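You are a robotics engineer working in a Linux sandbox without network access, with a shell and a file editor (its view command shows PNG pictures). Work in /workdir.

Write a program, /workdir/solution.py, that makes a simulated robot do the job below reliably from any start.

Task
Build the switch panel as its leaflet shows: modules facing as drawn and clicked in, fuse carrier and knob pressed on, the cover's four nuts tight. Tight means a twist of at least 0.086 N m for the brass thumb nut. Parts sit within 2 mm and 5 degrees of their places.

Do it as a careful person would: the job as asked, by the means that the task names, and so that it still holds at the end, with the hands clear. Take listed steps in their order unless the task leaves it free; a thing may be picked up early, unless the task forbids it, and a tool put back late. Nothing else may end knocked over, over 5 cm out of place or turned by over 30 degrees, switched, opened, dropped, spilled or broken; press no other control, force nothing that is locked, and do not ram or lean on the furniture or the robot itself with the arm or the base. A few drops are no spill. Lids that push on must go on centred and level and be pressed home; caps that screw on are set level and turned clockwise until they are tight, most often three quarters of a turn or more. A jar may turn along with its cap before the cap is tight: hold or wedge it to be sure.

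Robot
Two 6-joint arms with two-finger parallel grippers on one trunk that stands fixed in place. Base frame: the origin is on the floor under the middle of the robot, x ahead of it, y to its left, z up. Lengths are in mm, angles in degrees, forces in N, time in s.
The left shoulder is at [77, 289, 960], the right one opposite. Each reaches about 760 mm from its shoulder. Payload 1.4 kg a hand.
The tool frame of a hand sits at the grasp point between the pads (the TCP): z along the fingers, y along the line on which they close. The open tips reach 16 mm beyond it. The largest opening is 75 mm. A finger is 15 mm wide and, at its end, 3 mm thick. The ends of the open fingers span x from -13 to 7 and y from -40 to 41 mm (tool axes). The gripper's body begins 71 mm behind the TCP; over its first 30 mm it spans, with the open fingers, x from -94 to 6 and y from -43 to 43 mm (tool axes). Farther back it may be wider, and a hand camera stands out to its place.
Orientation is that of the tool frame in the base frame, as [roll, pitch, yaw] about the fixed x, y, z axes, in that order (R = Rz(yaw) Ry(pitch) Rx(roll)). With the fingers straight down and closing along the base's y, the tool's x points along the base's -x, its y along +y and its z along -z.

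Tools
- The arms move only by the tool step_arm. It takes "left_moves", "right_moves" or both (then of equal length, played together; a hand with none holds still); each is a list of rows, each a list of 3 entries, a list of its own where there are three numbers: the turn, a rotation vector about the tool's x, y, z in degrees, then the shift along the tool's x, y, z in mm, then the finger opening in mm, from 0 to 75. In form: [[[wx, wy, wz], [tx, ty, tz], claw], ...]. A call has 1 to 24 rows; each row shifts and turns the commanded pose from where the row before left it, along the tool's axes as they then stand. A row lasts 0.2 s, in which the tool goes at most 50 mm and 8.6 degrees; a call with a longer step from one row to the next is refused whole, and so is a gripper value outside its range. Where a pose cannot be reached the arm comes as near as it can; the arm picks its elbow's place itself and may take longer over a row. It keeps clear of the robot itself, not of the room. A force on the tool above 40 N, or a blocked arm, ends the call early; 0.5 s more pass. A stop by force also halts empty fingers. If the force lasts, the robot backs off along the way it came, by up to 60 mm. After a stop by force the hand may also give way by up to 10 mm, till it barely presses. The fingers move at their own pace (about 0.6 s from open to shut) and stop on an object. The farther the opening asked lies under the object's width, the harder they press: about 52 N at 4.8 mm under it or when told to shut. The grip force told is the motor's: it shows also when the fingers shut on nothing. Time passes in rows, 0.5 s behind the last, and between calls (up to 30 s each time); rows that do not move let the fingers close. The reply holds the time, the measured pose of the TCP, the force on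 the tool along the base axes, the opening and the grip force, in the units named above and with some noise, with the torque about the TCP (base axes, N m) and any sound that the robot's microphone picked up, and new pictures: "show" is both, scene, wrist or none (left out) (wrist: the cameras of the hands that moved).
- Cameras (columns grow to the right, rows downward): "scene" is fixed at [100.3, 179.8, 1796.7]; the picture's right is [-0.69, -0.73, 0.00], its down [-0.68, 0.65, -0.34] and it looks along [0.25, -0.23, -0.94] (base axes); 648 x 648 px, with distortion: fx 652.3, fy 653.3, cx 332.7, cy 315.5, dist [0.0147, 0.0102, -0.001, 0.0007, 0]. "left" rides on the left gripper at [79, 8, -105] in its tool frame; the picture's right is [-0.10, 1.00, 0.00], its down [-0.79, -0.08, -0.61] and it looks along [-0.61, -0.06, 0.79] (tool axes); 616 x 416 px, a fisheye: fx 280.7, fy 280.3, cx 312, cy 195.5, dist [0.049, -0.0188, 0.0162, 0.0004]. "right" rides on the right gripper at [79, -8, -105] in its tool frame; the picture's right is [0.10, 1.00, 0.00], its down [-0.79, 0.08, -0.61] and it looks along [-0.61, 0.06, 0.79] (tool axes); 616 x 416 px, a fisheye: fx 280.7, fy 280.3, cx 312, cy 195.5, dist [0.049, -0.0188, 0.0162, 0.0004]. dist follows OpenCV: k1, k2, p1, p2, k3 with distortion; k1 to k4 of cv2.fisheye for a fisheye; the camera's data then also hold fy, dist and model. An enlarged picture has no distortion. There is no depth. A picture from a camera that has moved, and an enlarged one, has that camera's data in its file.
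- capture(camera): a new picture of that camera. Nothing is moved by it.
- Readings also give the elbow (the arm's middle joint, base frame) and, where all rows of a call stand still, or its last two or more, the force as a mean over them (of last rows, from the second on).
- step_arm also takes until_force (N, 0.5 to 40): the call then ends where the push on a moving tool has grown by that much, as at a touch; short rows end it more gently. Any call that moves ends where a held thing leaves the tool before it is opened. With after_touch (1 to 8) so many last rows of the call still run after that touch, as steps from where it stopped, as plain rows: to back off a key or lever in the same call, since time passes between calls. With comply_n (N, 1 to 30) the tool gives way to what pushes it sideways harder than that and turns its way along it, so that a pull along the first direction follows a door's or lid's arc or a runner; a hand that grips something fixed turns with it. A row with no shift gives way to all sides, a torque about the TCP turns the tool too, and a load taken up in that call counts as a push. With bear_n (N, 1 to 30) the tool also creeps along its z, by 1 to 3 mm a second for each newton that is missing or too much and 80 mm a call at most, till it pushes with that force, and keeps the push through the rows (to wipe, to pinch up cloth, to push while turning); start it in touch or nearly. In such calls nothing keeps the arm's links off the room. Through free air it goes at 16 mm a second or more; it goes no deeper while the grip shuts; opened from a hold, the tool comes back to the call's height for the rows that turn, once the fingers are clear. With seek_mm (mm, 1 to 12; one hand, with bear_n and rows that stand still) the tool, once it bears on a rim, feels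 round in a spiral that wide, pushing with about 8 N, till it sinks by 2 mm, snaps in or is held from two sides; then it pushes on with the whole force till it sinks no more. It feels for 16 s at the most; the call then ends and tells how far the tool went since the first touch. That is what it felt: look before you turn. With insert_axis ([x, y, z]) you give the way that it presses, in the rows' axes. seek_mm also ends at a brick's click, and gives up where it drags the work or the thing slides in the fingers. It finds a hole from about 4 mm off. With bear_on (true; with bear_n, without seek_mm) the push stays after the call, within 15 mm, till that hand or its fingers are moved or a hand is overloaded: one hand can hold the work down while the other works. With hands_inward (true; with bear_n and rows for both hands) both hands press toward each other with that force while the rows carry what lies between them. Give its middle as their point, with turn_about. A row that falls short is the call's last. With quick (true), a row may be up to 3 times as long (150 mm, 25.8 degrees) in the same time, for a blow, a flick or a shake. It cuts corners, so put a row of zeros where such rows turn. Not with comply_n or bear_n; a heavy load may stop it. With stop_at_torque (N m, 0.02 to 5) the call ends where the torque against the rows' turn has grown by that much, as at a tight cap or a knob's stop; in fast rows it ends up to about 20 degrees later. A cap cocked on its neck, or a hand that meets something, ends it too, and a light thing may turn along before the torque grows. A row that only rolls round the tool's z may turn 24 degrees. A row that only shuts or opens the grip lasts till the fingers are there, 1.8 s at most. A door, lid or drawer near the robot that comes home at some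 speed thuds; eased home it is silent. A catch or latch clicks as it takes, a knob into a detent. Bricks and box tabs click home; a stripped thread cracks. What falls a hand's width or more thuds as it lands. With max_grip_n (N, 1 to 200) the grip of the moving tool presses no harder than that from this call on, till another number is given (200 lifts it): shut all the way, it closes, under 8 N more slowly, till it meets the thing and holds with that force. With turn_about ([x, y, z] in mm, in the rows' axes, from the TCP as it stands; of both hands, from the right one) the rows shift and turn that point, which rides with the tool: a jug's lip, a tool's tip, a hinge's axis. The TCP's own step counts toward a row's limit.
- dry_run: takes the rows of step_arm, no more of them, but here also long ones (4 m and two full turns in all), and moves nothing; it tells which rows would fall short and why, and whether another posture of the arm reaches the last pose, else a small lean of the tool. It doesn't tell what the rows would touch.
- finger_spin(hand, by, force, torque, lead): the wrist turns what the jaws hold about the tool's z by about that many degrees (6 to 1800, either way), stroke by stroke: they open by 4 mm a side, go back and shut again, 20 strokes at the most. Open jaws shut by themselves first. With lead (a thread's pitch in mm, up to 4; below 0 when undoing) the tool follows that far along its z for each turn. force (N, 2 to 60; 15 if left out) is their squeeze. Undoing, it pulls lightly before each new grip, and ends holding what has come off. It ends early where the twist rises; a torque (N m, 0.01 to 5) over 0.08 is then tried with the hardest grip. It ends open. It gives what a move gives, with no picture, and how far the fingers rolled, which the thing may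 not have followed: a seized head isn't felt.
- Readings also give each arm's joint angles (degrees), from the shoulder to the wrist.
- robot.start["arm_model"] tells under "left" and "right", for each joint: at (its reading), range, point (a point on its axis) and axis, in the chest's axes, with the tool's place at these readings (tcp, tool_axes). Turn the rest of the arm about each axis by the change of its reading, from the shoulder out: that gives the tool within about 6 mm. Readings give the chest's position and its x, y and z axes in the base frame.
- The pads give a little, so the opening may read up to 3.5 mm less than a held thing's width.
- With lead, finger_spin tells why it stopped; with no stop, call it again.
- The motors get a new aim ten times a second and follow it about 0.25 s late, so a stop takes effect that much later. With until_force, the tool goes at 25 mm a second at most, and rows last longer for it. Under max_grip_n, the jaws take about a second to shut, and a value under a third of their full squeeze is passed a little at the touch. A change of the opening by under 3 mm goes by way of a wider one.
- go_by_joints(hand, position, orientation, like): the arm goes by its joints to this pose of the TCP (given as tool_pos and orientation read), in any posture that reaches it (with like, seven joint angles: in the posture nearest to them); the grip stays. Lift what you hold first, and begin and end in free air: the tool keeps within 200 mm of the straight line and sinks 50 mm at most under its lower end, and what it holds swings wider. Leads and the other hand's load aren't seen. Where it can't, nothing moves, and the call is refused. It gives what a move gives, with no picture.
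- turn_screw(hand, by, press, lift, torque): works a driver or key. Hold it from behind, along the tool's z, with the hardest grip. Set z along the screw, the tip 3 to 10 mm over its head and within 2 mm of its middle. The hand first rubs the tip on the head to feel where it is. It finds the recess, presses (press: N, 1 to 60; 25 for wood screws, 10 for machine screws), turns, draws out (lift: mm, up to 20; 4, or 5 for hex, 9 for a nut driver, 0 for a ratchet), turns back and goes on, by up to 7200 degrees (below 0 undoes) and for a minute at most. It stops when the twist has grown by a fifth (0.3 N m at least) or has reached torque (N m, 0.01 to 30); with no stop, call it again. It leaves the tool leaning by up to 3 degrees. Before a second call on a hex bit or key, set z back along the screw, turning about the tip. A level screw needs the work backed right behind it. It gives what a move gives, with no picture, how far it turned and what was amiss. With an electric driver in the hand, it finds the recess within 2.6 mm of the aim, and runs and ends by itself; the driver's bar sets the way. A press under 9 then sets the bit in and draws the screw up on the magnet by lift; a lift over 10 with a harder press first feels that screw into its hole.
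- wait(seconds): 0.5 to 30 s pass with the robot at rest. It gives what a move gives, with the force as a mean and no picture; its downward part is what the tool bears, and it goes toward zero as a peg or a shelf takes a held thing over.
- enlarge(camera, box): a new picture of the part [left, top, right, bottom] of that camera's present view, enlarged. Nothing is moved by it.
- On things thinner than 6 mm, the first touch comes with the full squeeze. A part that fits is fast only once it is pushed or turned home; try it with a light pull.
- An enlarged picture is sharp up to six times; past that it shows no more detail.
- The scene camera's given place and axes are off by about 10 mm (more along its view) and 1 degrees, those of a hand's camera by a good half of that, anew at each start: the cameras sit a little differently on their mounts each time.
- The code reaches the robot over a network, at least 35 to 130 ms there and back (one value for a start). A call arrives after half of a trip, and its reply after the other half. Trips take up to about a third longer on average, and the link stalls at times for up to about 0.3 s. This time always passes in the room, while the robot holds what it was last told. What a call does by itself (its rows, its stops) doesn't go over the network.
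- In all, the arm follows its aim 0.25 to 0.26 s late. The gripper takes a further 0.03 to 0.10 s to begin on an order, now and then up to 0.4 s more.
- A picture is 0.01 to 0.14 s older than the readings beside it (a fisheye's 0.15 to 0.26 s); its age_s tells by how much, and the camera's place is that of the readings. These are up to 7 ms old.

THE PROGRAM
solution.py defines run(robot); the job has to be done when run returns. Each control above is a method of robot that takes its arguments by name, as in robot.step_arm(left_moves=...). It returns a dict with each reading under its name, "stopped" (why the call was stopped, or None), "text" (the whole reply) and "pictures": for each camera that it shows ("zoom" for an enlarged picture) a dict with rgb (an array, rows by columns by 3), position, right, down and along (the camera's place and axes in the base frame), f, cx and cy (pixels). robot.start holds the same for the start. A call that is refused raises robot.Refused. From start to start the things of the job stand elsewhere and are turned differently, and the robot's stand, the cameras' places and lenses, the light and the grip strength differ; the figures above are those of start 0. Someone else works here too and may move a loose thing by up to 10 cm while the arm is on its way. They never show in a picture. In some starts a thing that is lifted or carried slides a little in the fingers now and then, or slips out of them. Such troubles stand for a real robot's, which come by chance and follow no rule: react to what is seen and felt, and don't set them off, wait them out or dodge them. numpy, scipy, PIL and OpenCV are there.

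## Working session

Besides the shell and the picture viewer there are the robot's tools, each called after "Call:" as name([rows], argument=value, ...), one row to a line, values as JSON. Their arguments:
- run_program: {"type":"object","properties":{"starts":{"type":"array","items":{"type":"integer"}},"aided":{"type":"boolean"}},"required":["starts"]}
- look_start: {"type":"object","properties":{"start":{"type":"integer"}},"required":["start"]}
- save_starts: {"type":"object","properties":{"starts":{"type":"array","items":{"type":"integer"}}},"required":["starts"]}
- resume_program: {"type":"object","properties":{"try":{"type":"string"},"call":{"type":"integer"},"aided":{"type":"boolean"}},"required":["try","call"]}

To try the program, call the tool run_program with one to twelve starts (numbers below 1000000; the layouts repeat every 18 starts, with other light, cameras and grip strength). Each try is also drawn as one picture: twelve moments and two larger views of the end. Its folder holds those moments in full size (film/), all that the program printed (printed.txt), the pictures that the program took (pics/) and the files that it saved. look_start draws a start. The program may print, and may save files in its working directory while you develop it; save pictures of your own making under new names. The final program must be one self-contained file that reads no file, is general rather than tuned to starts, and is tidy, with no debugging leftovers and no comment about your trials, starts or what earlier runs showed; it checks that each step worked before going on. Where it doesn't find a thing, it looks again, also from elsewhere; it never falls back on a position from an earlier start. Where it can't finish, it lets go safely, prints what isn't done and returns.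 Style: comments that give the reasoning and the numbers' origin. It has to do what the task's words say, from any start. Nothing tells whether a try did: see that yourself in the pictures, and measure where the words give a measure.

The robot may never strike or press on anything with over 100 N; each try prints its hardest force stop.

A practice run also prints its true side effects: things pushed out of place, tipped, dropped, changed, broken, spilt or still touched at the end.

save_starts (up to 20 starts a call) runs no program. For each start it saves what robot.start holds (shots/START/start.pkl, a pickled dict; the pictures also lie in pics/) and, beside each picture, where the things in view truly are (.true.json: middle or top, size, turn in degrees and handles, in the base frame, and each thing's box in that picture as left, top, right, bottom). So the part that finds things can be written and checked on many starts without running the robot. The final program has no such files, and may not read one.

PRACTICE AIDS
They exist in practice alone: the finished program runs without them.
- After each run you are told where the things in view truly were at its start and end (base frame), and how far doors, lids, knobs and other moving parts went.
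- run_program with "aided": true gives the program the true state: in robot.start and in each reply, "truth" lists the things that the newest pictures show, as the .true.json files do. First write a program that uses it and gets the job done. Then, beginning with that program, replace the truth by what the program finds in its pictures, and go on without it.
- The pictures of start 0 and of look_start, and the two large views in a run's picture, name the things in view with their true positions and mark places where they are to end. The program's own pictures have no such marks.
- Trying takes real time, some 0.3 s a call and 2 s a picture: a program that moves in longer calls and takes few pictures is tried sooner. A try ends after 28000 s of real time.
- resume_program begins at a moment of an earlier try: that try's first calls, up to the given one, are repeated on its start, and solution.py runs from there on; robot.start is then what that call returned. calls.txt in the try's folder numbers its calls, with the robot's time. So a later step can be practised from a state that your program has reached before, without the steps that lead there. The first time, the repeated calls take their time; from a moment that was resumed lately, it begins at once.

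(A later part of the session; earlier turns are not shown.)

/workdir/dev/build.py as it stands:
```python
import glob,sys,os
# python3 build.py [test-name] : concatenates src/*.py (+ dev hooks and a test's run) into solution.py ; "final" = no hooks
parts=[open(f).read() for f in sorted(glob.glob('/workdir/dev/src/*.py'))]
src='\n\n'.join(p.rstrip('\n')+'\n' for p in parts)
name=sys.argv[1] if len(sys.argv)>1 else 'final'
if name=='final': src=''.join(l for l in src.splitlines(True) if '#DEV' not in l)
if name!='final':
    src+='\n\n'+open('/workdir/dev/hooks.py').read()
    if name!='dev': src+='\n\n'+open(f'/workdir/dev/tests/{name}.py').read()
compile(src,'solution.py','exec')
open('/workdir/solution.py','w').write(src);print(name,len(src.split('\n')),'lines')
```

View /workdir/dev/v/a.png

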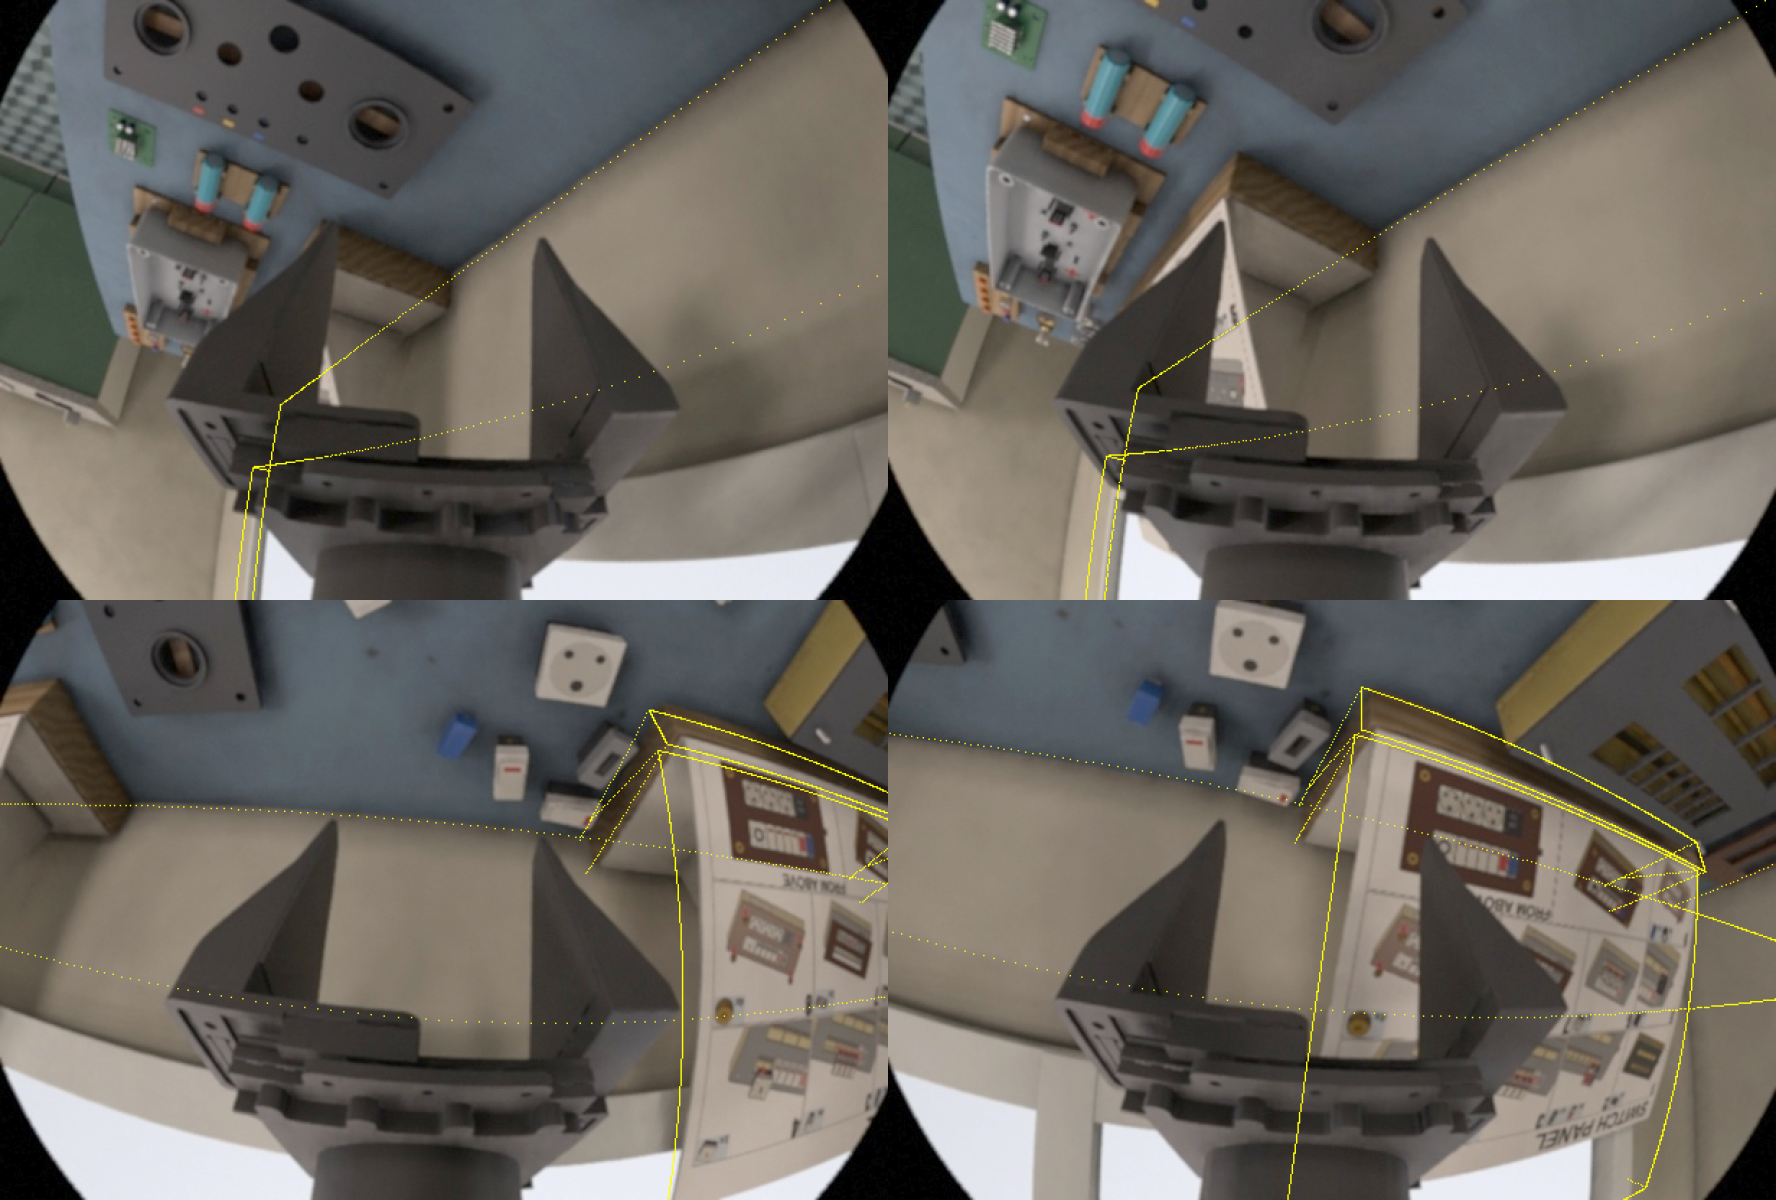

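```bash
cd /workdir/dev; wc -l src/*.py hooks.py core.py build.py tests/*.py plan_test.py; cat src/a_geom.py src/b_arm.py
```

```text
   79 src/a_geom.py
  178 src/b_arm.py
  191 src/c_vision.py
  215 src/d_models.py
  262 src/e_scene.py
  153 src/f_find.py
  193 src/g_plan.py
  141 src/h_look.py
   45 hooks.py
   33 core.py
   11 build.py
    8 tests/look.py
   31 tests/servo.py
   15 tests/survey.py
   30 plan_test.py
 1585 total
import functools
import itertools

import cv2
import numpy as np
from scipy.spatial import ConvexHull
from scipy.spatial.transform import Rotation

# ----------------------------------------------------------------------------------------------
# Poses (4 x 4 matrices; mm and degrees throughout)
# ----------------------------------------------------------------------------------------------

DOWN = np.diag([-1.0, 1.0, -1.0])  # the tool's axes with the fingers down, closing along y


def turn(axis, degrees):
    """Rotation about the axis 'x', 'y' or 'z'."""
    c, s = np.cos(np.radians(degrees)), np.sin(np.radians(degrees))
    return np.array({"x": [[1, 0, 0], [0, c, -s], [0, s, c]],
                     "y": [[c, 0, s], [0, 1, 0], [-s, 0, c]],
                     "z": [[c, -s, 0], [s, c, 0], [0, 0, 1]]}[axis])


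def rotvec(R):
    return np.degrees(cv2.Rodrigues(np.ascontiguousarray(R[:3, :3]))[0][:, 0])


def from_rotvec(w):
    return cv2.Rodrigues(np.radians(np.asarray(w, float)))[0]


def pose(R=None, p=(0, 0, 0)):
    T = np.eye(4)
    if R is not None:
        T[:3, :3] = R
    T[:3, 3] = p
    return T


def shift(x=0.0, y=0.0, z=0.0):
    return pose(p=(x, y, z))


def flat(x, y, z, yaw):
    """An upright pose."""
    return pose(turn("z", yaw), (x, y, z))


def inv(T):
    return pose(T[:3, :3].T, -T[:3, :3].T @ T[:3, 3])


def apply(T, points):
    return np.asarray(points, float) @ T[:3, :3].T + T[:3, 3]


def twist(T):
    """A pose as six numbers: shift, then rotation vector."""
    return np.r_[T[:3, 3], rotvec(T)]


def untwist(v):
    return pose(from_rotvec(v[3:]), v[:3])


def yaw_of(T):
    return np.degrees(np.arctan2(T[1, 0] - T[0, 1], T[0, 0] + T[1, 1]))


def tilt_of(T):
    return np.degrees(np.arccos(np.clip(T[2, 2], -1, 1)))


def wrap(angle, period=360.0):
    return (angle + period / 2) % period - period / 2


def unit(v):
    return v / (np.linalg.norm(v, axis=-1, keepdims=True) + 1e-12)
# ----------------------------------------------------------------------------------------------
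# The arms
# ----------------------------------------------------------------------------------------------

# Six joints (the readings' third angle is a dummy): shoulder turn, shoulder lift, elbow, wrist
# pitch, wrist swing, roll. Ranges and link lengths are those of robot.start["arm_model"].
JOINT_LOW = np.array([-148.0, -88, 20, -88, 2, -118])  # the elbow is kept short of straight (14)
JOINT_HIGH = np.array([173.0, 118, 175, 88, 178, 118])
UPPER_ARM, FOREARM, WRIST, HAND = 264.0, np.array([245.0, 0, 60]), 74.0, np.array([-44, 0, -166.3])
# How far a moving joint trails its aim (friction), and how far the link trails the motor (play).
FRICTION = np.array([0.4, 1.2, 0.7, 0.5, 0.6, 0.65])
PLAY = np.array([0.22, 0.0, 0.0, 0.5, 0.3, 0.85])
STIFFNESS = np.array([80.0, 80, 80, 10, 10, 10])  # N m a radian, from pressing on the table


def turns(axis, degrees):
    """Poses that turn about the axis 0, 1 or 2, for an array of angles."""
    a = np.radians(degrees)
    T = np.zeros(np.shape(a) + (4, 4))
    i, j = (axis + 1) % 3, (axis + 2) % 3
    T[..., axis, axis] = T[..., 3, 3] = 1
    T[..., i, i] = T[..., j, j] = np.cos(a)
    T[..., j, i] = np.sin(a)
    T[..., i, j] = -T[..., j, i]
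    return T


def links(sign, q):
    """Poses of elbow, wrist pitch, wrist swing and tool; sign is 1 for the right arm, -1 for the left."""
    q = np.moveaxis(np.asarray(q, float), -1, 0)
    upper = shift(60, -300 * sign, 960) @ turns(2, sign * q[0]) @ shift(20) @ turns(1, q[1])
    elbow = upper @ shift(z=UPPER_ARM) @ turns(1, q[2] - 90)
    pitch = elbow @ shift(*FOREARM) @ turns(1, q[3] - 90)
    swing = pitch @ shift(z=-WRIST) @ turns(0, -sign * (q[4] - 90))
    return elbow, pitch, swing, swing @ turns(2, -sign * q[5]) @ pose(DOWN, HAND)


def forward(sign, q):
    return links(sign, q)[-1]


def backward(sign, T):
    """Joint angles for tool poses; NaN where the arm is too short."""
    R = T[..., :3, :3] @ DOWN
    wrist = T[..., :3, 3] - R @ HAND - [60, -300 * sign, 960]
    azimuth = np.degrees(np.arctan2(wrist[..., 1], wrist[..., 0]))
    M = turns(2, -azimuth)[..., :3, :3] @ R
    pitch = np.arctan2(M[..., 0, 2], M[..., 2, 2])
    swing = np.degrees(np.arcsin(np.clip(M[..., 1, 2], -1, 1)))
    roll = np.degrees(np.arctan2(M[..., 1, 0], M[..., 1, 1]))
    out = np.hypot(wrist[..., 0], wrist[..., 1]) - 20 + WRIST * np.sin(pitch)
    up = wrist[..., 2] + WRIST * np.cos(pitch)
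    lower = np.linalg.norm(FOREARM)
    cos = (out ** 2 + up ** 2 - UPPER_ARM ** 2 - lower ** 2) / (2 * UPPER_ARM * lower)
    bend = np.arccos(np.where(np.abs(cos) < 1, cos, np.nan))
    lift = np.degrees(np.arctan2(out, up) - np.arctan2(lower * np.sin(bend), UPPER_ARM + lower * np.cos(bend)))
    elbow = np.degrees(bend + np.arctan2(FOREARM[2], FOREARM[0]))
    return np.stack([sign * azimuth, lift, elbow, np.degrees(pitch) - lift - elbow + 180,
                     90 + sign * swing, -sign * roll], -1)


def spare(q):
    """Degrees left to the nearest joint limit (negative beyond it)."""
    return np.nan_to_num(np.minimum(q - JOINT_LOW, JOINT_HIGH - q).min(-1), nan=-99.0)


def jacobian(sign, q):
    """Shift (mm) and turn (degrees) of the tool, in the base's axes, for a degree of each joint."""
    T = forward(sign, q + np.r_[np.zeros((1, 6)), 0.01 * np.eye(6)])
    S = T[1:, :3, :3] @ T[0, :3, :3].T
    return 100 * np.c_[T[1:, :3, 3] - T[0, :3, 3], np.degrees(S[:, [2, 0, 1], [1, 2, 0]])].T


class Trouble(Exception):
    """A step did not work out; the caller may try it again in another way."""


class Arm:
    """Drives one arm in terms of its joint readings.

    The rows of step_arm add up on the commanded pose, so the joint angles of that pose (the aim)
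    are kept here. A joint comes to rest short of its aim by its friction; that lag is learnt for
    both directions and added to the aim.
    """

    def __init__(self, robot, side):
        self.robot, self.side, self.sign = robot, side, 1 if side == "right" else -1
        self.note(robot.start)
        self.lose_step()
        self.claw, self.heard = min(75.0, self.width), ""
        self.sense = np.zeros(6)  # at which end of its play each joint stands
        self.lag = {1: FRICTION.copy(), -1: -FRICTION}

    def note(self, reply):
        def reading(name):
            return np.array(reply[f"{self.side}_{name}"], float)

        self.reply, self.force = reply, reading("wrist_force")
        self.width, self.squeeze = float(reading("grip_width")), float(reading("grasp_force"))
        # The angles are rounded to 0.1 degrees; the tool's position tells them more finely.
        q = np.delete(reading("joint angles"), 2)
        J = jacobian(self.sign, q)[:3]
        self.q = q + J.T @ np.linalg.solve(J @ J.T + 4 * np.eye(3), reading("tool_pos") - forward(self.sign, q)[:3, 3])

    def lose_step(self):
        """The commanded pose now lies somewhere near where the arm stands."""
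        self.aim, self.goal, self.way, self.in_step = self.q.copy(), self.q.copy(), np.zeros(6), False

    def fall_in_step(self):
        """Make the commanded pose known again; only go_by_joints sets it outright. For free air."""
        if self.in_step:
            return
        q = np.clip(self.q, JOINT_LOW + 1, JOINT_HIGH - 1)
        T = forward(self.sign, q)
        try:
            self.note(self.robot.go_by_joints(
                hand=self.side, position=T[:3, 3].tolist(), like=np.insert(q, 2, 0).tolist(),
                orientation=Rotation.from_matrix(T[:3, :3]).as_euler("xyz", degrees=True).tolist()))
            self.aim, self.in_step = q, True
        except self.robot.Refused:
            pass

    def play(self, aims, pace=1.0, **options):
        """Lead the aim through these joint angles; pace is the share of the longest row allowed."""
        steps, last = [], self.aim
        for aim in np.clip(aims, JOINT_LOW - [0, 0, 4, 0, 0, 0], JOINT_HIGH):
            for count in itertools.count(1):
                between = np.linspace(last, aim, count + 1)
                T = forward(self.sign, between)
                rows = np.array([twist(inv(a) @ b) for a, b in zip(T, T[1:])])
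                if (np.linalg.norm(rows.reshape(-1, 2, 3), axis=2) < pace * np.array([48, 8.3])).all():
                    break
            steps += zip(between[1:], rows)
            last = aim
        for first in range(0, len(steps), 24):
            part = steps[first:first + 24]
            rows = [[row[3:].tolist(), row[:3].tolist(), self.claw] for _, row in part]
            self.note(self.robot.step_arm(**{self.side + "_moves": rows}, **options))
            self.aim = part[-1][0]
            self.heard += self.reply["text"]
            if self.reply["stopped"]:
                self.lose_step()
                raise Trouble(f"the {self.side} arm was stopped: {self.reply['stopped']}")

    def lead(self):
        return np.where(self.way > 0, self.lag[1], self.lag[-1]) * np.abs(self.way)

    def follow(self, path, pace=1.0, **options):
        """Go through these joint readings, each joint aimed ahead by its lag."""
        if np.isnan(path).any():
            raise Trouble(f"a path is out of the {self.side} arm's reach")
        aims = []
        for q in path:
            step = q - self.goal
            way = np.where(np.abs(step) > 0.06, np.sign(step), self.way)
            if (way != self.way).any():  # take up the friction first, so that all joints start together
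                self.way = way
                aims.append(self.goal + self.lead())
            self.goal, self.sense = q, np.clip(self.sense + step / (PLAY + 0.1), -1, 1)
            aims.append(q + self.lead())
        self.play(aims, pace, **options)

    def learn(self, share=0.7):
        """After a free move: what the joints fell short by is added to their lag."""
        lag = np.clip((self.lead() + share * (self.goal - self.q)) * self.way, -0.2, 2 * FRICTION + 0.5)
        for way in (1, -1):
            self.lag[way] = np.where(self.way == way, way * lag, self.lag[way])

    def push(self, force, rows=3):
        """Bear on what the tool touches with this force (N, base axes), by aiming the joints past it."""
        torque = jacobian(self.sign, self.q)[:3].T @ force * np.degrees(1e-3)
        self.way = np.where(np.abs(torque) > 0.1, np.sign(torque), self.way)
        self.play(np.linspace(self.aim, self.goal + self.lead() + np.degrees(torque / STIFFNESS), rows + 1)[1:])

    def set_claw(self, opening, **options):
        if abs(opening - self.claw) > 0.5:
            self.claw = float(np.clip(opening, 0, 75))
            self.play([self.aim] * 2, **options)
```

```bash
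cd /workdir/dev; cat src/d_models.py src/e_scene.py
```

```text
# ----------------------------------------------------------------------------------------------
# Shapes of the things (measured in enlarged pictures). A thing's origin is the middle of its
# underside; x runs to the right and y upward in the leaflet's drawing.
# ----------------------------------------------------------------------------------------------

# How the colour (red, green, blue) inside an edge differs from that outside.
BRIGHT, ANY = unit(np.ones(3)), np.zeros(3)
DARK, RED, WARM, BLUER = -BRIGHT, unit(np.array([0.0, -1, -1])), unit(np.array([1.0, 0, -1])), np.array([0.0, 0, 1])
UP = np.array([0.0, 0, 1])


def rectangle(width, length, x=0.0, y=0.0):
    return np.array([[-width, -length], [width, -length], [width, length], [-width, length]]) / 2 + [x, y]


def circle(diameter, x=0.0, y=0.0, corners=24):
    a = np.arange(corners) * 2 * np.pi / corners
    return np.c_[np.cos(a), np.sin(a)] * diameter / 2 + [x, y]


def at(outline, z):
    return np.c_[outline, np.zeros(len(outline)) + z]


def hull(points):
    return np.unique(ConvexHull(points).equations.round(6), axis=0)


class Model:
    """Edge samples for fitting, and the convex solids that hide what lies behind them."""

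    VECTORS = ("tangent", "n1", "n2", "out")

    def __init__(self, spacing=1.5):
        self.spacing, self.edges, self.solids, self.corners, self.detail = spacing, {}, [], [], False

    @property
    def radius(self):
        return np.linalg.norm(self.edges["point"], axis=1).max()

    @property
    def height(self):
        return max(corners[:, 2].max() for corners in self.corners)

    def extend(self, edges):
        self.edges = {name: np.concatenate([self.edges[name], column]) if self.edges else column
                      for name, column in edges.items()}

    def line(self, a, b, n1, n2, out, rim_step, crease_step=None, radius=0.0, solid=-1):
        """An edge between faces with the normals n1 and n2. It shows as a rim where only one of
        them is in view, and (given a crease_step) as a crease where both are."""
        count = max(1, round(np.linalg.norm(b - a) / self.spacing))
        edge = dict(tangent=unit(b - a), n1=n1, n2=n2, out=out, rim_step=rim_step, crease=crease_step is not None,
                    crease_step=ANY if crease_step is None else crease_step, radius=radius, solid=solid, detail=self.detail)
        self.extend({"point": a + np.outer((np.arange(count) + 0.5) / count, b - a),
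                     **{name: np.array([value] * count) for name, value in edge.items()}})

    def mark(self, ring, step):
        """A patch of another colour on a face."""
        n = unit(np.cross(ring[1] - ring[0], ring[2] - ring[1]))
        for a, b in zip(ring, np.roll(ring, -1, 0)):
            self.line(a, b, n, n, np.cross(b - a, n), step, step)

    def solid(self, corners):
        self.solids.append(hull(corners))
        self.corners.append(corners)
        return len(self.solids) - 1

    def block(self, outline, low, high, step, radius=0.0, bottom=True, sides=True):
        """An upright prism whose edges are rounded by radius."""
        lo, hi = at(outline, low), at(outline, high)
        solid = self.solid(np.r_[lo, hi])
        up = unit(np.cross(hi[1] - hi[0], hi[2] - hi[1]))
        side = unit(np.cross(np.roll(lo, -1, 0) - lo, UP))
        before = np.roll(side, 1, 0)
        inward = -(side + before) / (1 + (side * before).sum(1))[:, None] * radius
        lo, hi = lo + inward + UP * radius, hi + inward - UP * radius
        for i, j in zip(range(len(lo)), np.roll(range(len(lo)), -1)):
            self.line(hi[i], hi[j], up, side[i], up + side[i], step, None, radius, solid)
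            if bottom:
                self.line(lo[i], lo[j], -UP, side[i], side[i] - UP, step, None, radius, solid)
            if sides:
                self.line(lo[i], hi[i], side[i], before[i], side[i] + before[i], step, None, radius, solid)

    def hole(self, outline, low, high, step, crease_step=None, solid=0):
        """An opening through a solid; without low only its upper rim counts."""
        hi = at(outline, high)
        for a, b in zip(hi, np.roll(hi, -1, 0)):
            wall = unit(np.cross(UP, b - a))
            self.line(a, b, UP, wall, UP + wall, step, crease_step, solid=solid)
            if low is not None:
                drop = UP * (high - low)
                self.line(a - drop, b - drop, -UP, wall, wall - UP, step, solid=solid)

    def add(self, other, T):
        """Make another model, put at pose T, a part of this one."""
        edges = {name: column @ T[:3, :3].T if name in self.VECTORS else column for name, column in other.edges.items()}
        edges["point"] = apply(T, edges["point"])
        edges["solid"] = np.where(edges["solid"] < 0, -1, edges["solid"] + len(self.solids))
        self.extend(edges)
        self.solids += [moved_solid(T, planes) for planes in other.solids]
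        self.corners += [apply(T, corners) for corners in other.corners]


TABLE = 740.0  # height of the table's top
DECK = 49.0  # height of the base's deck
ROW, PITCH = 37.0, 22.5  # the two rows of slots lie this far off the middle; width of one place
STUDS = [(119.0 * a, 66.0 * b) for a, b in ((-1, -1), (1, 1), (1, -1), (-1, 1))]  # crosswise
STUD_HEIGHT, COVER_THICKNESS, COVER_REST, COVER_BAR = 12.0, 4.0, 12.0, 26.8
BODY, FLANGE = 20.0, 30.0  # a module's body ends, and its flange on top of it, at these heights
NARROW, WIDE, LENGTH = 21.7, 44.2, 45.0  # a flange's size

# The leaflet's steps 2 to 6: which module goes where on the deck.
LEAFLET = ([(kind, (place - 3.5) * PITCH, ROW) for place, kind in enumerate(["fuse base", "lamp"] + ["rocker"] * 4)]
           + [("dimmer", 3 * PITCH, ROW)]
           + [(kind, (2 * place - 3) * PITCH, -ROW) for place, kind in enumerate(["usb"] + ["socket"] * 3)])
WIDTH = {"fuse base": NARROW, "lamp": NARROW, "rocker": NARROW, "dimmer": WIDE, "usb": WIDE, "socket": WIDE}

GREY = ("usb", "fuse base")  # the other modules are white
# The turn after which a thing is the same again; 0 for the round ones.
SYMMETRY = {"rocker": 360, "dimmer": 360, "usb": 360, "socket": 360, "base": 360, "knob": 0, "nut": 0,
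            "fuse base": 180, "lamp": 180, "carrier": 180, "cover": 180}


def base_model():
    model = Model(4.0)
    model.block(rectangle(270, 165), DECK - 4, DECK, ANY, bottom=False, sides=False)
    for kind, x, y in LEAFLET:
        model.hole(rectangle(WIDTH[kind] - 2.4, 38.8, x, y), DECK - 4, DECK, BLUER)
    model.solid(np.r_[at(rectangle(268, 163), 0), at(rectangle(268, 163), DECK - 4.5)])
    model.spacing = 1.5
    for x, y in STUDS:
        model.block(circle(5, x, y, 12), DECK, DECK + STUD_HEIGHT, BRIGHT, bottom=False)
    return model


def cover_model():
    model = Model(4.0)
    model.block(rectangle(277.5, 173), 0, COVER_THICKNESS, WARM, sides=False)
    for y in (-ROW, ROW):
        model.hole(rectangle(181.5, 2 * ROW - COVER_BAR, 0, y), 0, COVER_THICKNESS, WARM)
    # The windows leave five bars to hide things; the plate as a whole does not.
    model.solids, model.corners = [], []
    model.edges["solid"][:] = -1
    for bar in [rectangle(48, 173, x, 0) for x in (-114.7, 114.7)] + [rectangle(182, 25.8, 0, y) for y in (-73.6, 0, 73.6)]:
        model.solid(np.r_[at(bar, 0.5), at(bar, COVER_THICKNESS - 0.5)])
    return model


@functools.cache
def part_model(kind):
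    model = Model()
    if kind == "carrier":
        model.block(rectangle(10, 22.4), 0, 9, ANY, bottom=False)
    elif kind == "knob":
        model.block(circle(23.8), 0, 15.2, DARK, 2.0)
    elif kind == "nut":
        model.block(circle(12), 0, 4, WARM)
    else:
        model.block(rectangle(WIDTH[kind], LENGTH), BODY, FLANGE, ANY if kind in GREY else BRIGHT, 0.2 if kind == "fuse base" else 1.1)
        model.block(rectangle(WIDTH[kind] - 3.2, 38), 1.5, BODY, DARK, bottom=False)
    model.detail = True
    if kind == "carrier":
        model.block(rectangle(16, 32), 9, 22, -WARM, 1.5)
    elif kind == "knob":
        model.mark(at(circle(15.7), 15.5), BRIGHT)
    elif kind == "nut":
        model.block(circle(19), 4, 14, WARM, 0.5)
        model.hole(circle(6, corners=12), None, 14, ANY, solid=1)
    elif kind == "fuse base":
        model.mark(at(rectangle(9.8, 22.2), FLANGE), DARK)
    elif kind == "lamp":
        model.block(rectangle(14.5, 27.1), FLANGE - 2, FLANGE + 3, RED, 0.8, bottom=False, sides=False)
    elif kind == "rocker":
        key, mark = rectangle(17, 36), rectangle(12, 5, 0, -13)
        model.solid(np.r_[at(key, FLANGE), at(key, 33.2 - key[:, 1] / 9.5)])
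        model.mark(at(mark, 33.5 - mark[:, 1] / 9.5), RED)
    elif kind == "dimmer":
        model.solid(np.r_[at(circle(6, corners=8), FLANGE), at(circle(6, corners=8), FLANGE + 10)])
        for angle in np.radians([-120, -72, -24, 24, 72, 120]):
            model.mark(at(circle(2.1, 17.5 * np.sin(angle), 17.5 * np.cos(angle), 8), FLANGE), DARK)
    elif kind == "usb":
        model.mark(at(circle(3.4, 15.1, 16.2, 12), FLANGE), BRIGHT)
        for y in (4.2, -10.9):
            model.mark(at(rectangle(16.3, 8.3, 0, y), FLANGE), BRIGHT)
    elif kind == "socket":
        for diameter, x, y in ((8.2, 0, 10.5), (6, -9.5, -9.5), (6, 9.5, -9.5)):
            model.mark(at(circle(diameter, x, y, 14), FLANGE), DARK)
    return model


# The outline of one finger as its camera sees it (tool axes; y from the pad outward): up the
# slanting back edge, round the tip, and down the outside of the straight front.
FINGER_OUTLINE = np.array([[-43.3, 1.55, -26.8], [-8.1, -0.3, 13.85], [3.9, 0.15, 17.0], [5.45, 2.0, 16.2],
                           [5.15, 3.1, 15.0], [5.4, 7.6, -11.1], [5.7, 17.15, -34.6]])
# A finger's body in slices along the tool's z: (z, x of its back edge, thickness).
FINGER_SLICES = ((16.3, -5.0, 3.0), (-11.0, -33.0, 7.7), (-35.0, -58.0, 17.3), (-58.0, -75.0, 25.0))
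FINGER_FRONT, FINGER_TIP = 5.7, 16.3


def hand_models(opening):
    """The fingers' outline, and the solids of the fingers and the gripper's body."""
    outline, body = Model(), Model()
    front = np.array([1.0, 0, 0])
    for side in (-1, 1):
        mirror, apart = np.array([1, side, 1]), np.array([0, opening / 2, 0])
        points = (FINGER_OUTLINE + apart) * mirror
            outline.line(a, b, front, front, np.cross(b - a, [0.6, 0, -0.8]), ANY, ANY)
        slices = [(np.array([[x, y, z] for x in (back, FINGER_FRONT) for y in (-0.3, thickness)]) + apart) * mirror
                  for z, back, thickness in FINGER_SLICES]
        for a, b in zip(slices, slices[1:]):
            body.solid(np.r_[a, b])
    body.solid(np.r_[at(rectangle(108, 170, -42), -101), at(rectangle(108, 170, -42), -55)])
    return outline, body
# ----------------------------------------------------------------------------------------------
# What is where: one Kalman filter for the arms' reading errors and the poses of all things
# ----------------------------------------------------------------------------------------------

def carry(T):
    """Turns a small twist in some axes into the same motion in the axes that lie at T in them."""
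    R, (x, y, z) = T[:3, :3].T, np.radians(T[:3, 3])
    return np.block([[R, R @ [[0, z, -y], [-z, 0, x], [y, -x, 0]]], [np.zeros((3, 3)), R]])


class Hand(Arm):
    """An arm with a model of how its true pose differs from its readings."""

    # For each joint: a fixed offset, a part that changes with the posture, the play, and the sag
    # under the hand's weight. Then the shoulder's place and the camera's seat on the hand.
    OFFSET, WANDER, SLACK, SAG, STAND, SEAT = (slice(a, b) for a, b in itertools.pairwise((0, 6, 12, 18, 24, 27, 33)))
    SPREAD = np.r_[1.5, 1.5, 1.5, 3.5, 2.5, 2.5, 0.2, 0.2, 0.2, 0.45, 0.35, 0.4, 0.4 * PLAY, 0, 0.7, 0.7, 1.5, 1.5, 0,
                   10, 10, 8, 4, 4, 7, 0.6, 0.6, 0.6]

    def __init__(self, robot, side, first):
        super().__init__(robot, side)
        self.states = np.arange(first, first + len(self.SPREAD))
        self.errors = np.zeros(len(self.SPREAD))
        self.errors[self.SLACK] = PLAY
        self.lens = Picture(robot.start["pictures"][side])
        self.mount = inv(forward(self.sign, self.q)) @ self.lens.told
        self.seen_at = self.q.copy()
        # The gripper's body, which fills this patch of every picture, is a neutral grey.
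        self.grey = np.median(self.lens.rgb[330:400, 230:400].reshape(-1, 3), axis=0) + 4.0

    def bump(self, change):
        self.errors = self.errors + change

    def factors(self, q, sense):
        """What the four kinds of joint error are multiplied by at these readings."""
        weight = forward(self.sign, q + np.r_[np.zeros((1, 6)), 0.01 * np.eye(6)])[:, 2] @ [-44, 0, -120, 1]
        lever = (weight[0] - weight[1:]) / np.radians(0.01) / 300
        # The hand's weight takes up the play of a joint that it turns; else the link trails the motor.
        return np.array([np.ones(6), np.full(6, self.nearness(q)), np.clip(lever / 0.04 - sense, -1, 1), lever])

    def nearness(self, q):
        return np.exp(-np.linalg.norm(q - self.seen_at) / 40)

    def joint_error(self, q, sense):
        return (self.factors(q, sense) * self.errors[:24].reshape(4, 6)).sum(0)

    @property
    def T(self):
        """The tool's true pose."""
        return shift(*self.errors[self.STAND]) @ forward(self.sign, self.q + self.joint_error(self.q, self.sense))

    @property
    def eye(self):
        """The camera's true pose in the tool's axes."""
        return self.mount @ untwist(self.errors[self.SEAT])

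    def rough_reading(self, T):
        """The joint readings for true tool poses (any array of them), to within a degree."""
        return backward(self.sign, shift(*-self.errors[self.STAND]) @ T) - self.errors[self.OFFSET]

    def rough_links(self, q):
        return [shift(*self.errors[self.STAND]) @ T for T in links(self.sign, q + self.errors[self.OFFSET])]

    def reading(self, T, sense=0):
        q = self.rough_reading(T)
        if spare(q) < -1:
            raise Trouble(f"a pose is out of the {self.side} arm's reach")
        return q + self.errors[self.OFFSET] - self.joint_error(q, sense)

    def lower(self, T, rise=16.0, within=0.8, tries=3):
        """Come down onto the pose T from above, each joint slowly and from a known side.

        Friction and play then act alike each time, so what one approach misses by, the next makes
        good. Joints that a descent hardly turns are given a run-up.
        """
        run = self.reading(T) - self.reading(shift(z=rise) @ T)
        J = jacobian(self.sign, self.reading(T))[:3]
        way = np.where(run < 0, -1.0, 1.0)
        way[[0, 4, 5]] = 1, -np.sign(J[:, 0] @ J[:, 4]), 1  # so that the run-ups partly cancel
        run = way * np.maximum(np.abs(run), 2 * PLAY + 0.9)
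        run[1] -= max(0.0, rise + J[2] @ run) / J[2, 1]
        goal = self.reading(T, way)
        for _ in range(tries):
            self.follow([goal - left * run for left in (1, 1, 0.7, 0.42, 0.22, 0.09, 0.02, 0, 0)])
            self.learn()
            if np.linalg.norm(J @ (self.q - goal) * [1, 1, 0.4]) < within:
                break

    def slide(self, way, step=4.0):
        """Move straight by this vector (base axes) from where the last move was to end."""
        T = shift(*self.errors[self.STAND]) @ forward(self.sign, self.goal + self.errors[self.OFFSET])
        shares = np.linspace(0, 1, 2 + int(np.linalg.norm(way) / step))[1:]
        self.follow([self.rough_reading(shift(*share * np.array(way)) @ T) for share in shares])

    @property
    def short(self):
        """How far (base axes) the tool stands from where the last move was to end."""
        return forward(self.sign, self.q)[:3, 3] - forward(self.sign, self.goal)[:3, 3]


class Thing:
    """Something with a pose T on its parent: a hand, another thing, or (None) the room."""

    def __init__(self, kind, states):
        self.kind, self.states = kind, states
        self.model = base_model() if kind == "base" else cover_model() if kind == "cover" else part_model(kind)
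        self.local, self.parent, self.known = np.eye(4), None, False

    def bump(self, change):
        self.local = self.local @ untwist(change)

    @property
    def T(self):
        return self.local if self.parent is None else self.parent.T @ self.local


class Scene:
    # What a picture cannot tell however sharp it is: the models are only so exact.
    FLOOR = np.diag([0.1, 0.1, 0.25, 0.25, 0.25, 0.1]) ** 2

    def __init__(self, robot):
        size = len(Hand.SPREAD)
        self.hands = [Hand(robot, "right", 0), Hand(robot, "left", size)]
        kinds = ["base", "cover"] + [kind for kind, _, _ in LEAFLET] + ["knob", "carrier"] + ["nut"] * len(STUDS)
        self.things = [Thing(kind, 2 * size + 6 * k + np.arange(6)) for k, kind in enumerate(kinds)]
        self.base, self.cover = self.things[:2]
        self.P = np.diag(np.r_[Hand.SPREAD, Hand.SPREAD, np.zeros(6 * len(kinds))] ** 2)

    @property
    def known(self):
        return [thing for thing in self.things if thing.known]

    def put(self, thing, T, parent, spread):
        """Start afresh with a thing at pose T in the room."""
        thing.parent, thing.local, thing.known = parent, T if parent is None else inv(parent.T) @ T, True
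        self.P[thing.states], self.P[:, thing.states] = 0, 0
        self.loosen(thing, spread)

    def loosen(self, thing, spread):
        """The thing may have moved by this much (sideways, up, tilt, turn)."""
        R = np.kron(np.eye(2), thing.T[:3, :3])
        self.P[np.ix_(thing.states, thing.states)] += R.T @ np.diag(np.array(spread)[[0, 0, 1, 2, 2, 3]] ** 2.0) @ R

    def arrive(self, hand):
        """Before a picture: the part of the error that changes with the posture is partly forgotten."""
        moved = np.abs(hand.q - hand.seen_at).max() > 0.15
        kept, states = hand.nearness(hand.q) * (0.9 if moved else 0.99), hand.states[Hand.WANDER]
        hand.errors[Hand.WANDER] *= kept
        self.P[states] *= kept
        self.P[:, states] *= kept
        self.P[states, states] += (1 - kept ** 2) * Hand.SPREAD[Hand.WANDER] ** 2
        hand.seen_at = hand.q.copy()

    def expect(self, hand, thing):
        """The thing's pose in the hand's camera (None: the hand's own), and its change with each state."""
        H, local = np.zeros((6, len(self.P))), np.eye(4)
        while isinstance(thing, Thing):
            H[:, thing.states] = carry(local)
            local, thing = thing.local @ local, thing.parent or "room"
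        if thing == "room":
            tool, factors = hand.T, hand.factors(hand.q, hand.sense)
            J = np.kron(np.eye(2), tool[:3, :3].T) @ jacobian(hand.sign, hand.q + hand.joint_error(hand.q, hand.sense))
            H[:, hand.states[Hand.STAND]] = -carry(local)[:, :3]
            local = inv(tool) @ local
            H[:, hand.states[:24]] = -np.tile(carry(local) @ J, 4) * factors.ravel()
        T = inv(hand.eye) @ local
        H[:, hand.states[Hand.SEAT]] = -carry(T)
        return T, H

    def doubt(self, H):
        return H @ self.P @ H.T + self.FLOOR

    def absorb(self, hand, thing, fit, limit=30.0):
        """Take in a fit, unless it is too far (chi squared over limit) from what was expected."""
        total = np.zeros(len(self.P))
        for round_ in range(3):
            T, H = self.expect(hand, thing)
            S = self.doubt(H)
            gain = np.linalg.inv(fit.info @ S + np.eye(6))
            pull = gain @ (fit.info @ (twist(inv(T) @ fit.T) + H @ total) + fit.gradient)
            fit.chi = getattr(fit, "chi", pull @ S @ pull)  #DEV
            if round_ == 0 and pull @ S @ pull > limit:
                return False
            change = self.P @ H.T @ pull - total
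            total += change
            for owner in self.hands + self.things:
                owner.bump(change[owner.states])
        PH = self.P @ H.T
        self.P = self.P - PH @ gain @ fit.info @ PH.T
        self.P = (self.P + self.P.T) / 2
        return True


class View:
    """A picture from a hand's camera, with what is known of the scene."""

    def __init__(self, scene, hand, data):
        self.scene, self.hand, self.picture = scene, hand, Picture(data)
        self.fingers, self.body = hand_models(hand.width)
        scene.arrive(hand)

    @property
    def camera(self):
        return self.hand.T @ self.hand.eye

    def screens(self, but=None, near=None):
        """The solids that may hide a thing or a place, in the camera's axes, a little larger than life."""
        solids = [moved_solid(inv(self.hand.eye), planes, 1.2) for planes in self.body.solids]
        seen_from = inv(self.camera)
        near, size = (near, 35) if but is None else (but.T[:3, 3], but.model.radius)
        for thing in self.scene.known:
            if thing is not but and np.linalg.norm(thing.T[:3, 3] - near) < thing.model.radius + size + 60:
                # What a thing rests on, or what rests on it, hides it only with its true size.
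                margin = -0.5 if but is not None and (but.parent is thing or thing.parent is but) else 0.8
                solids += [moved_solid(seen_from @ thing.T, planes, margin) for planes in thing.model.solids]
        return solids

    def in_sight(self, points):
        """Which of these points lie in the picture, not behind the hand, and not at too flat a slant."""
        X = apply(inv(self.camera), points)
        free = self.picture.inside(self.picture.project(X), 8) & (unit(self.camera[:3, 3] - points)[:, 2] > 0.3)
        for planes in self.body.solids:
            free &= ~hidden(X, np.zeros(3), moved_solid(inv(self.hand.eye), planes, 2.0))
        return free

    def shows(self, thing):
        """The share of a thing that is in sight."""
        return self.in_sight(apply(thing.T, thing.model.edges["point"][::5])).mean()

    def clear_at(self, point):
        """Whether a part at this point would show whole, and steeply enough to read its marks."""
        return self.in_sight(at(circle(74, *point[:2], 10), point[2] + 5)).all() and unit(self.camera[:3, 3] - point)[2] > 0.6

    def fit(self, thing, guess=None):
        """Fit a thing (None: the fingers), searching as far as its place is in doubt, or round a guess."""
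        model, screens = (self.fingers, ()) if thing is None else (thing.model, self.screens(thing))
        prior, H = self.scene.expect(self.hand, thing)
        S = self.scene.doubt(H)
        T, spread = (prior, 2.5 * np.sqrt(np.diag(S))) if guess is None else (inv(self.camera) @ guess, np.repeat([20, 6], 3))
        reach, swing = spread[:3].max(), np.radians(spread[3:].max()) * min(model.radius, 100)
        starts = [T]
        if reach + swing > 6:
            # The fingers are slid across the view at several depths, other things over the table.
            if thing is None:
                axes, poses = np.eye(3)[:2], [shift(*unit(T[:3, 3]) * depth) @ T for depth in np.linspace(-reach, reach, 7)]
            else:
                axes = self.camera[:2, :3]
                count = 1 + 2 * int(min(swing / max(1.5, reach / 7), 8))
                poses = [T @ pose(from_rotvec(thing.T[2, :3] * angle))
                         for angle in (np.arange(count) - count // 2) * 2 * spread[3:].max() / count]
            starts = [found for _, found in scan(model, poses, self.picture, axes, max(reach, 6), screens, 3)] or starts
        far = np.clip((reach + swing) / (1 if starts[0] is T else 4), 2, 8)
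        fits = [fit_edges(model, start, self.picture, 4 * S, screens, np.geomspace(far, 0.6, 3 + int(far / 3)), prior) for start in starts]
        return max(fits, key=lambda fit: fit.share)

    def track(self, thing, least=0.55):
        """Refine a thing's pose, and with it the arm's; tells whether it was found."""
        fit = self.fit(thing)
        before = self.scene.expect(self.hand, thing)[0]  #DEV
        found = fit.share > least and fit.count >= 20 and self.scene.absorb(self.hand, thing, fit)
        track_log(self, thing, fit, before, found)  #DEV
        return found
```

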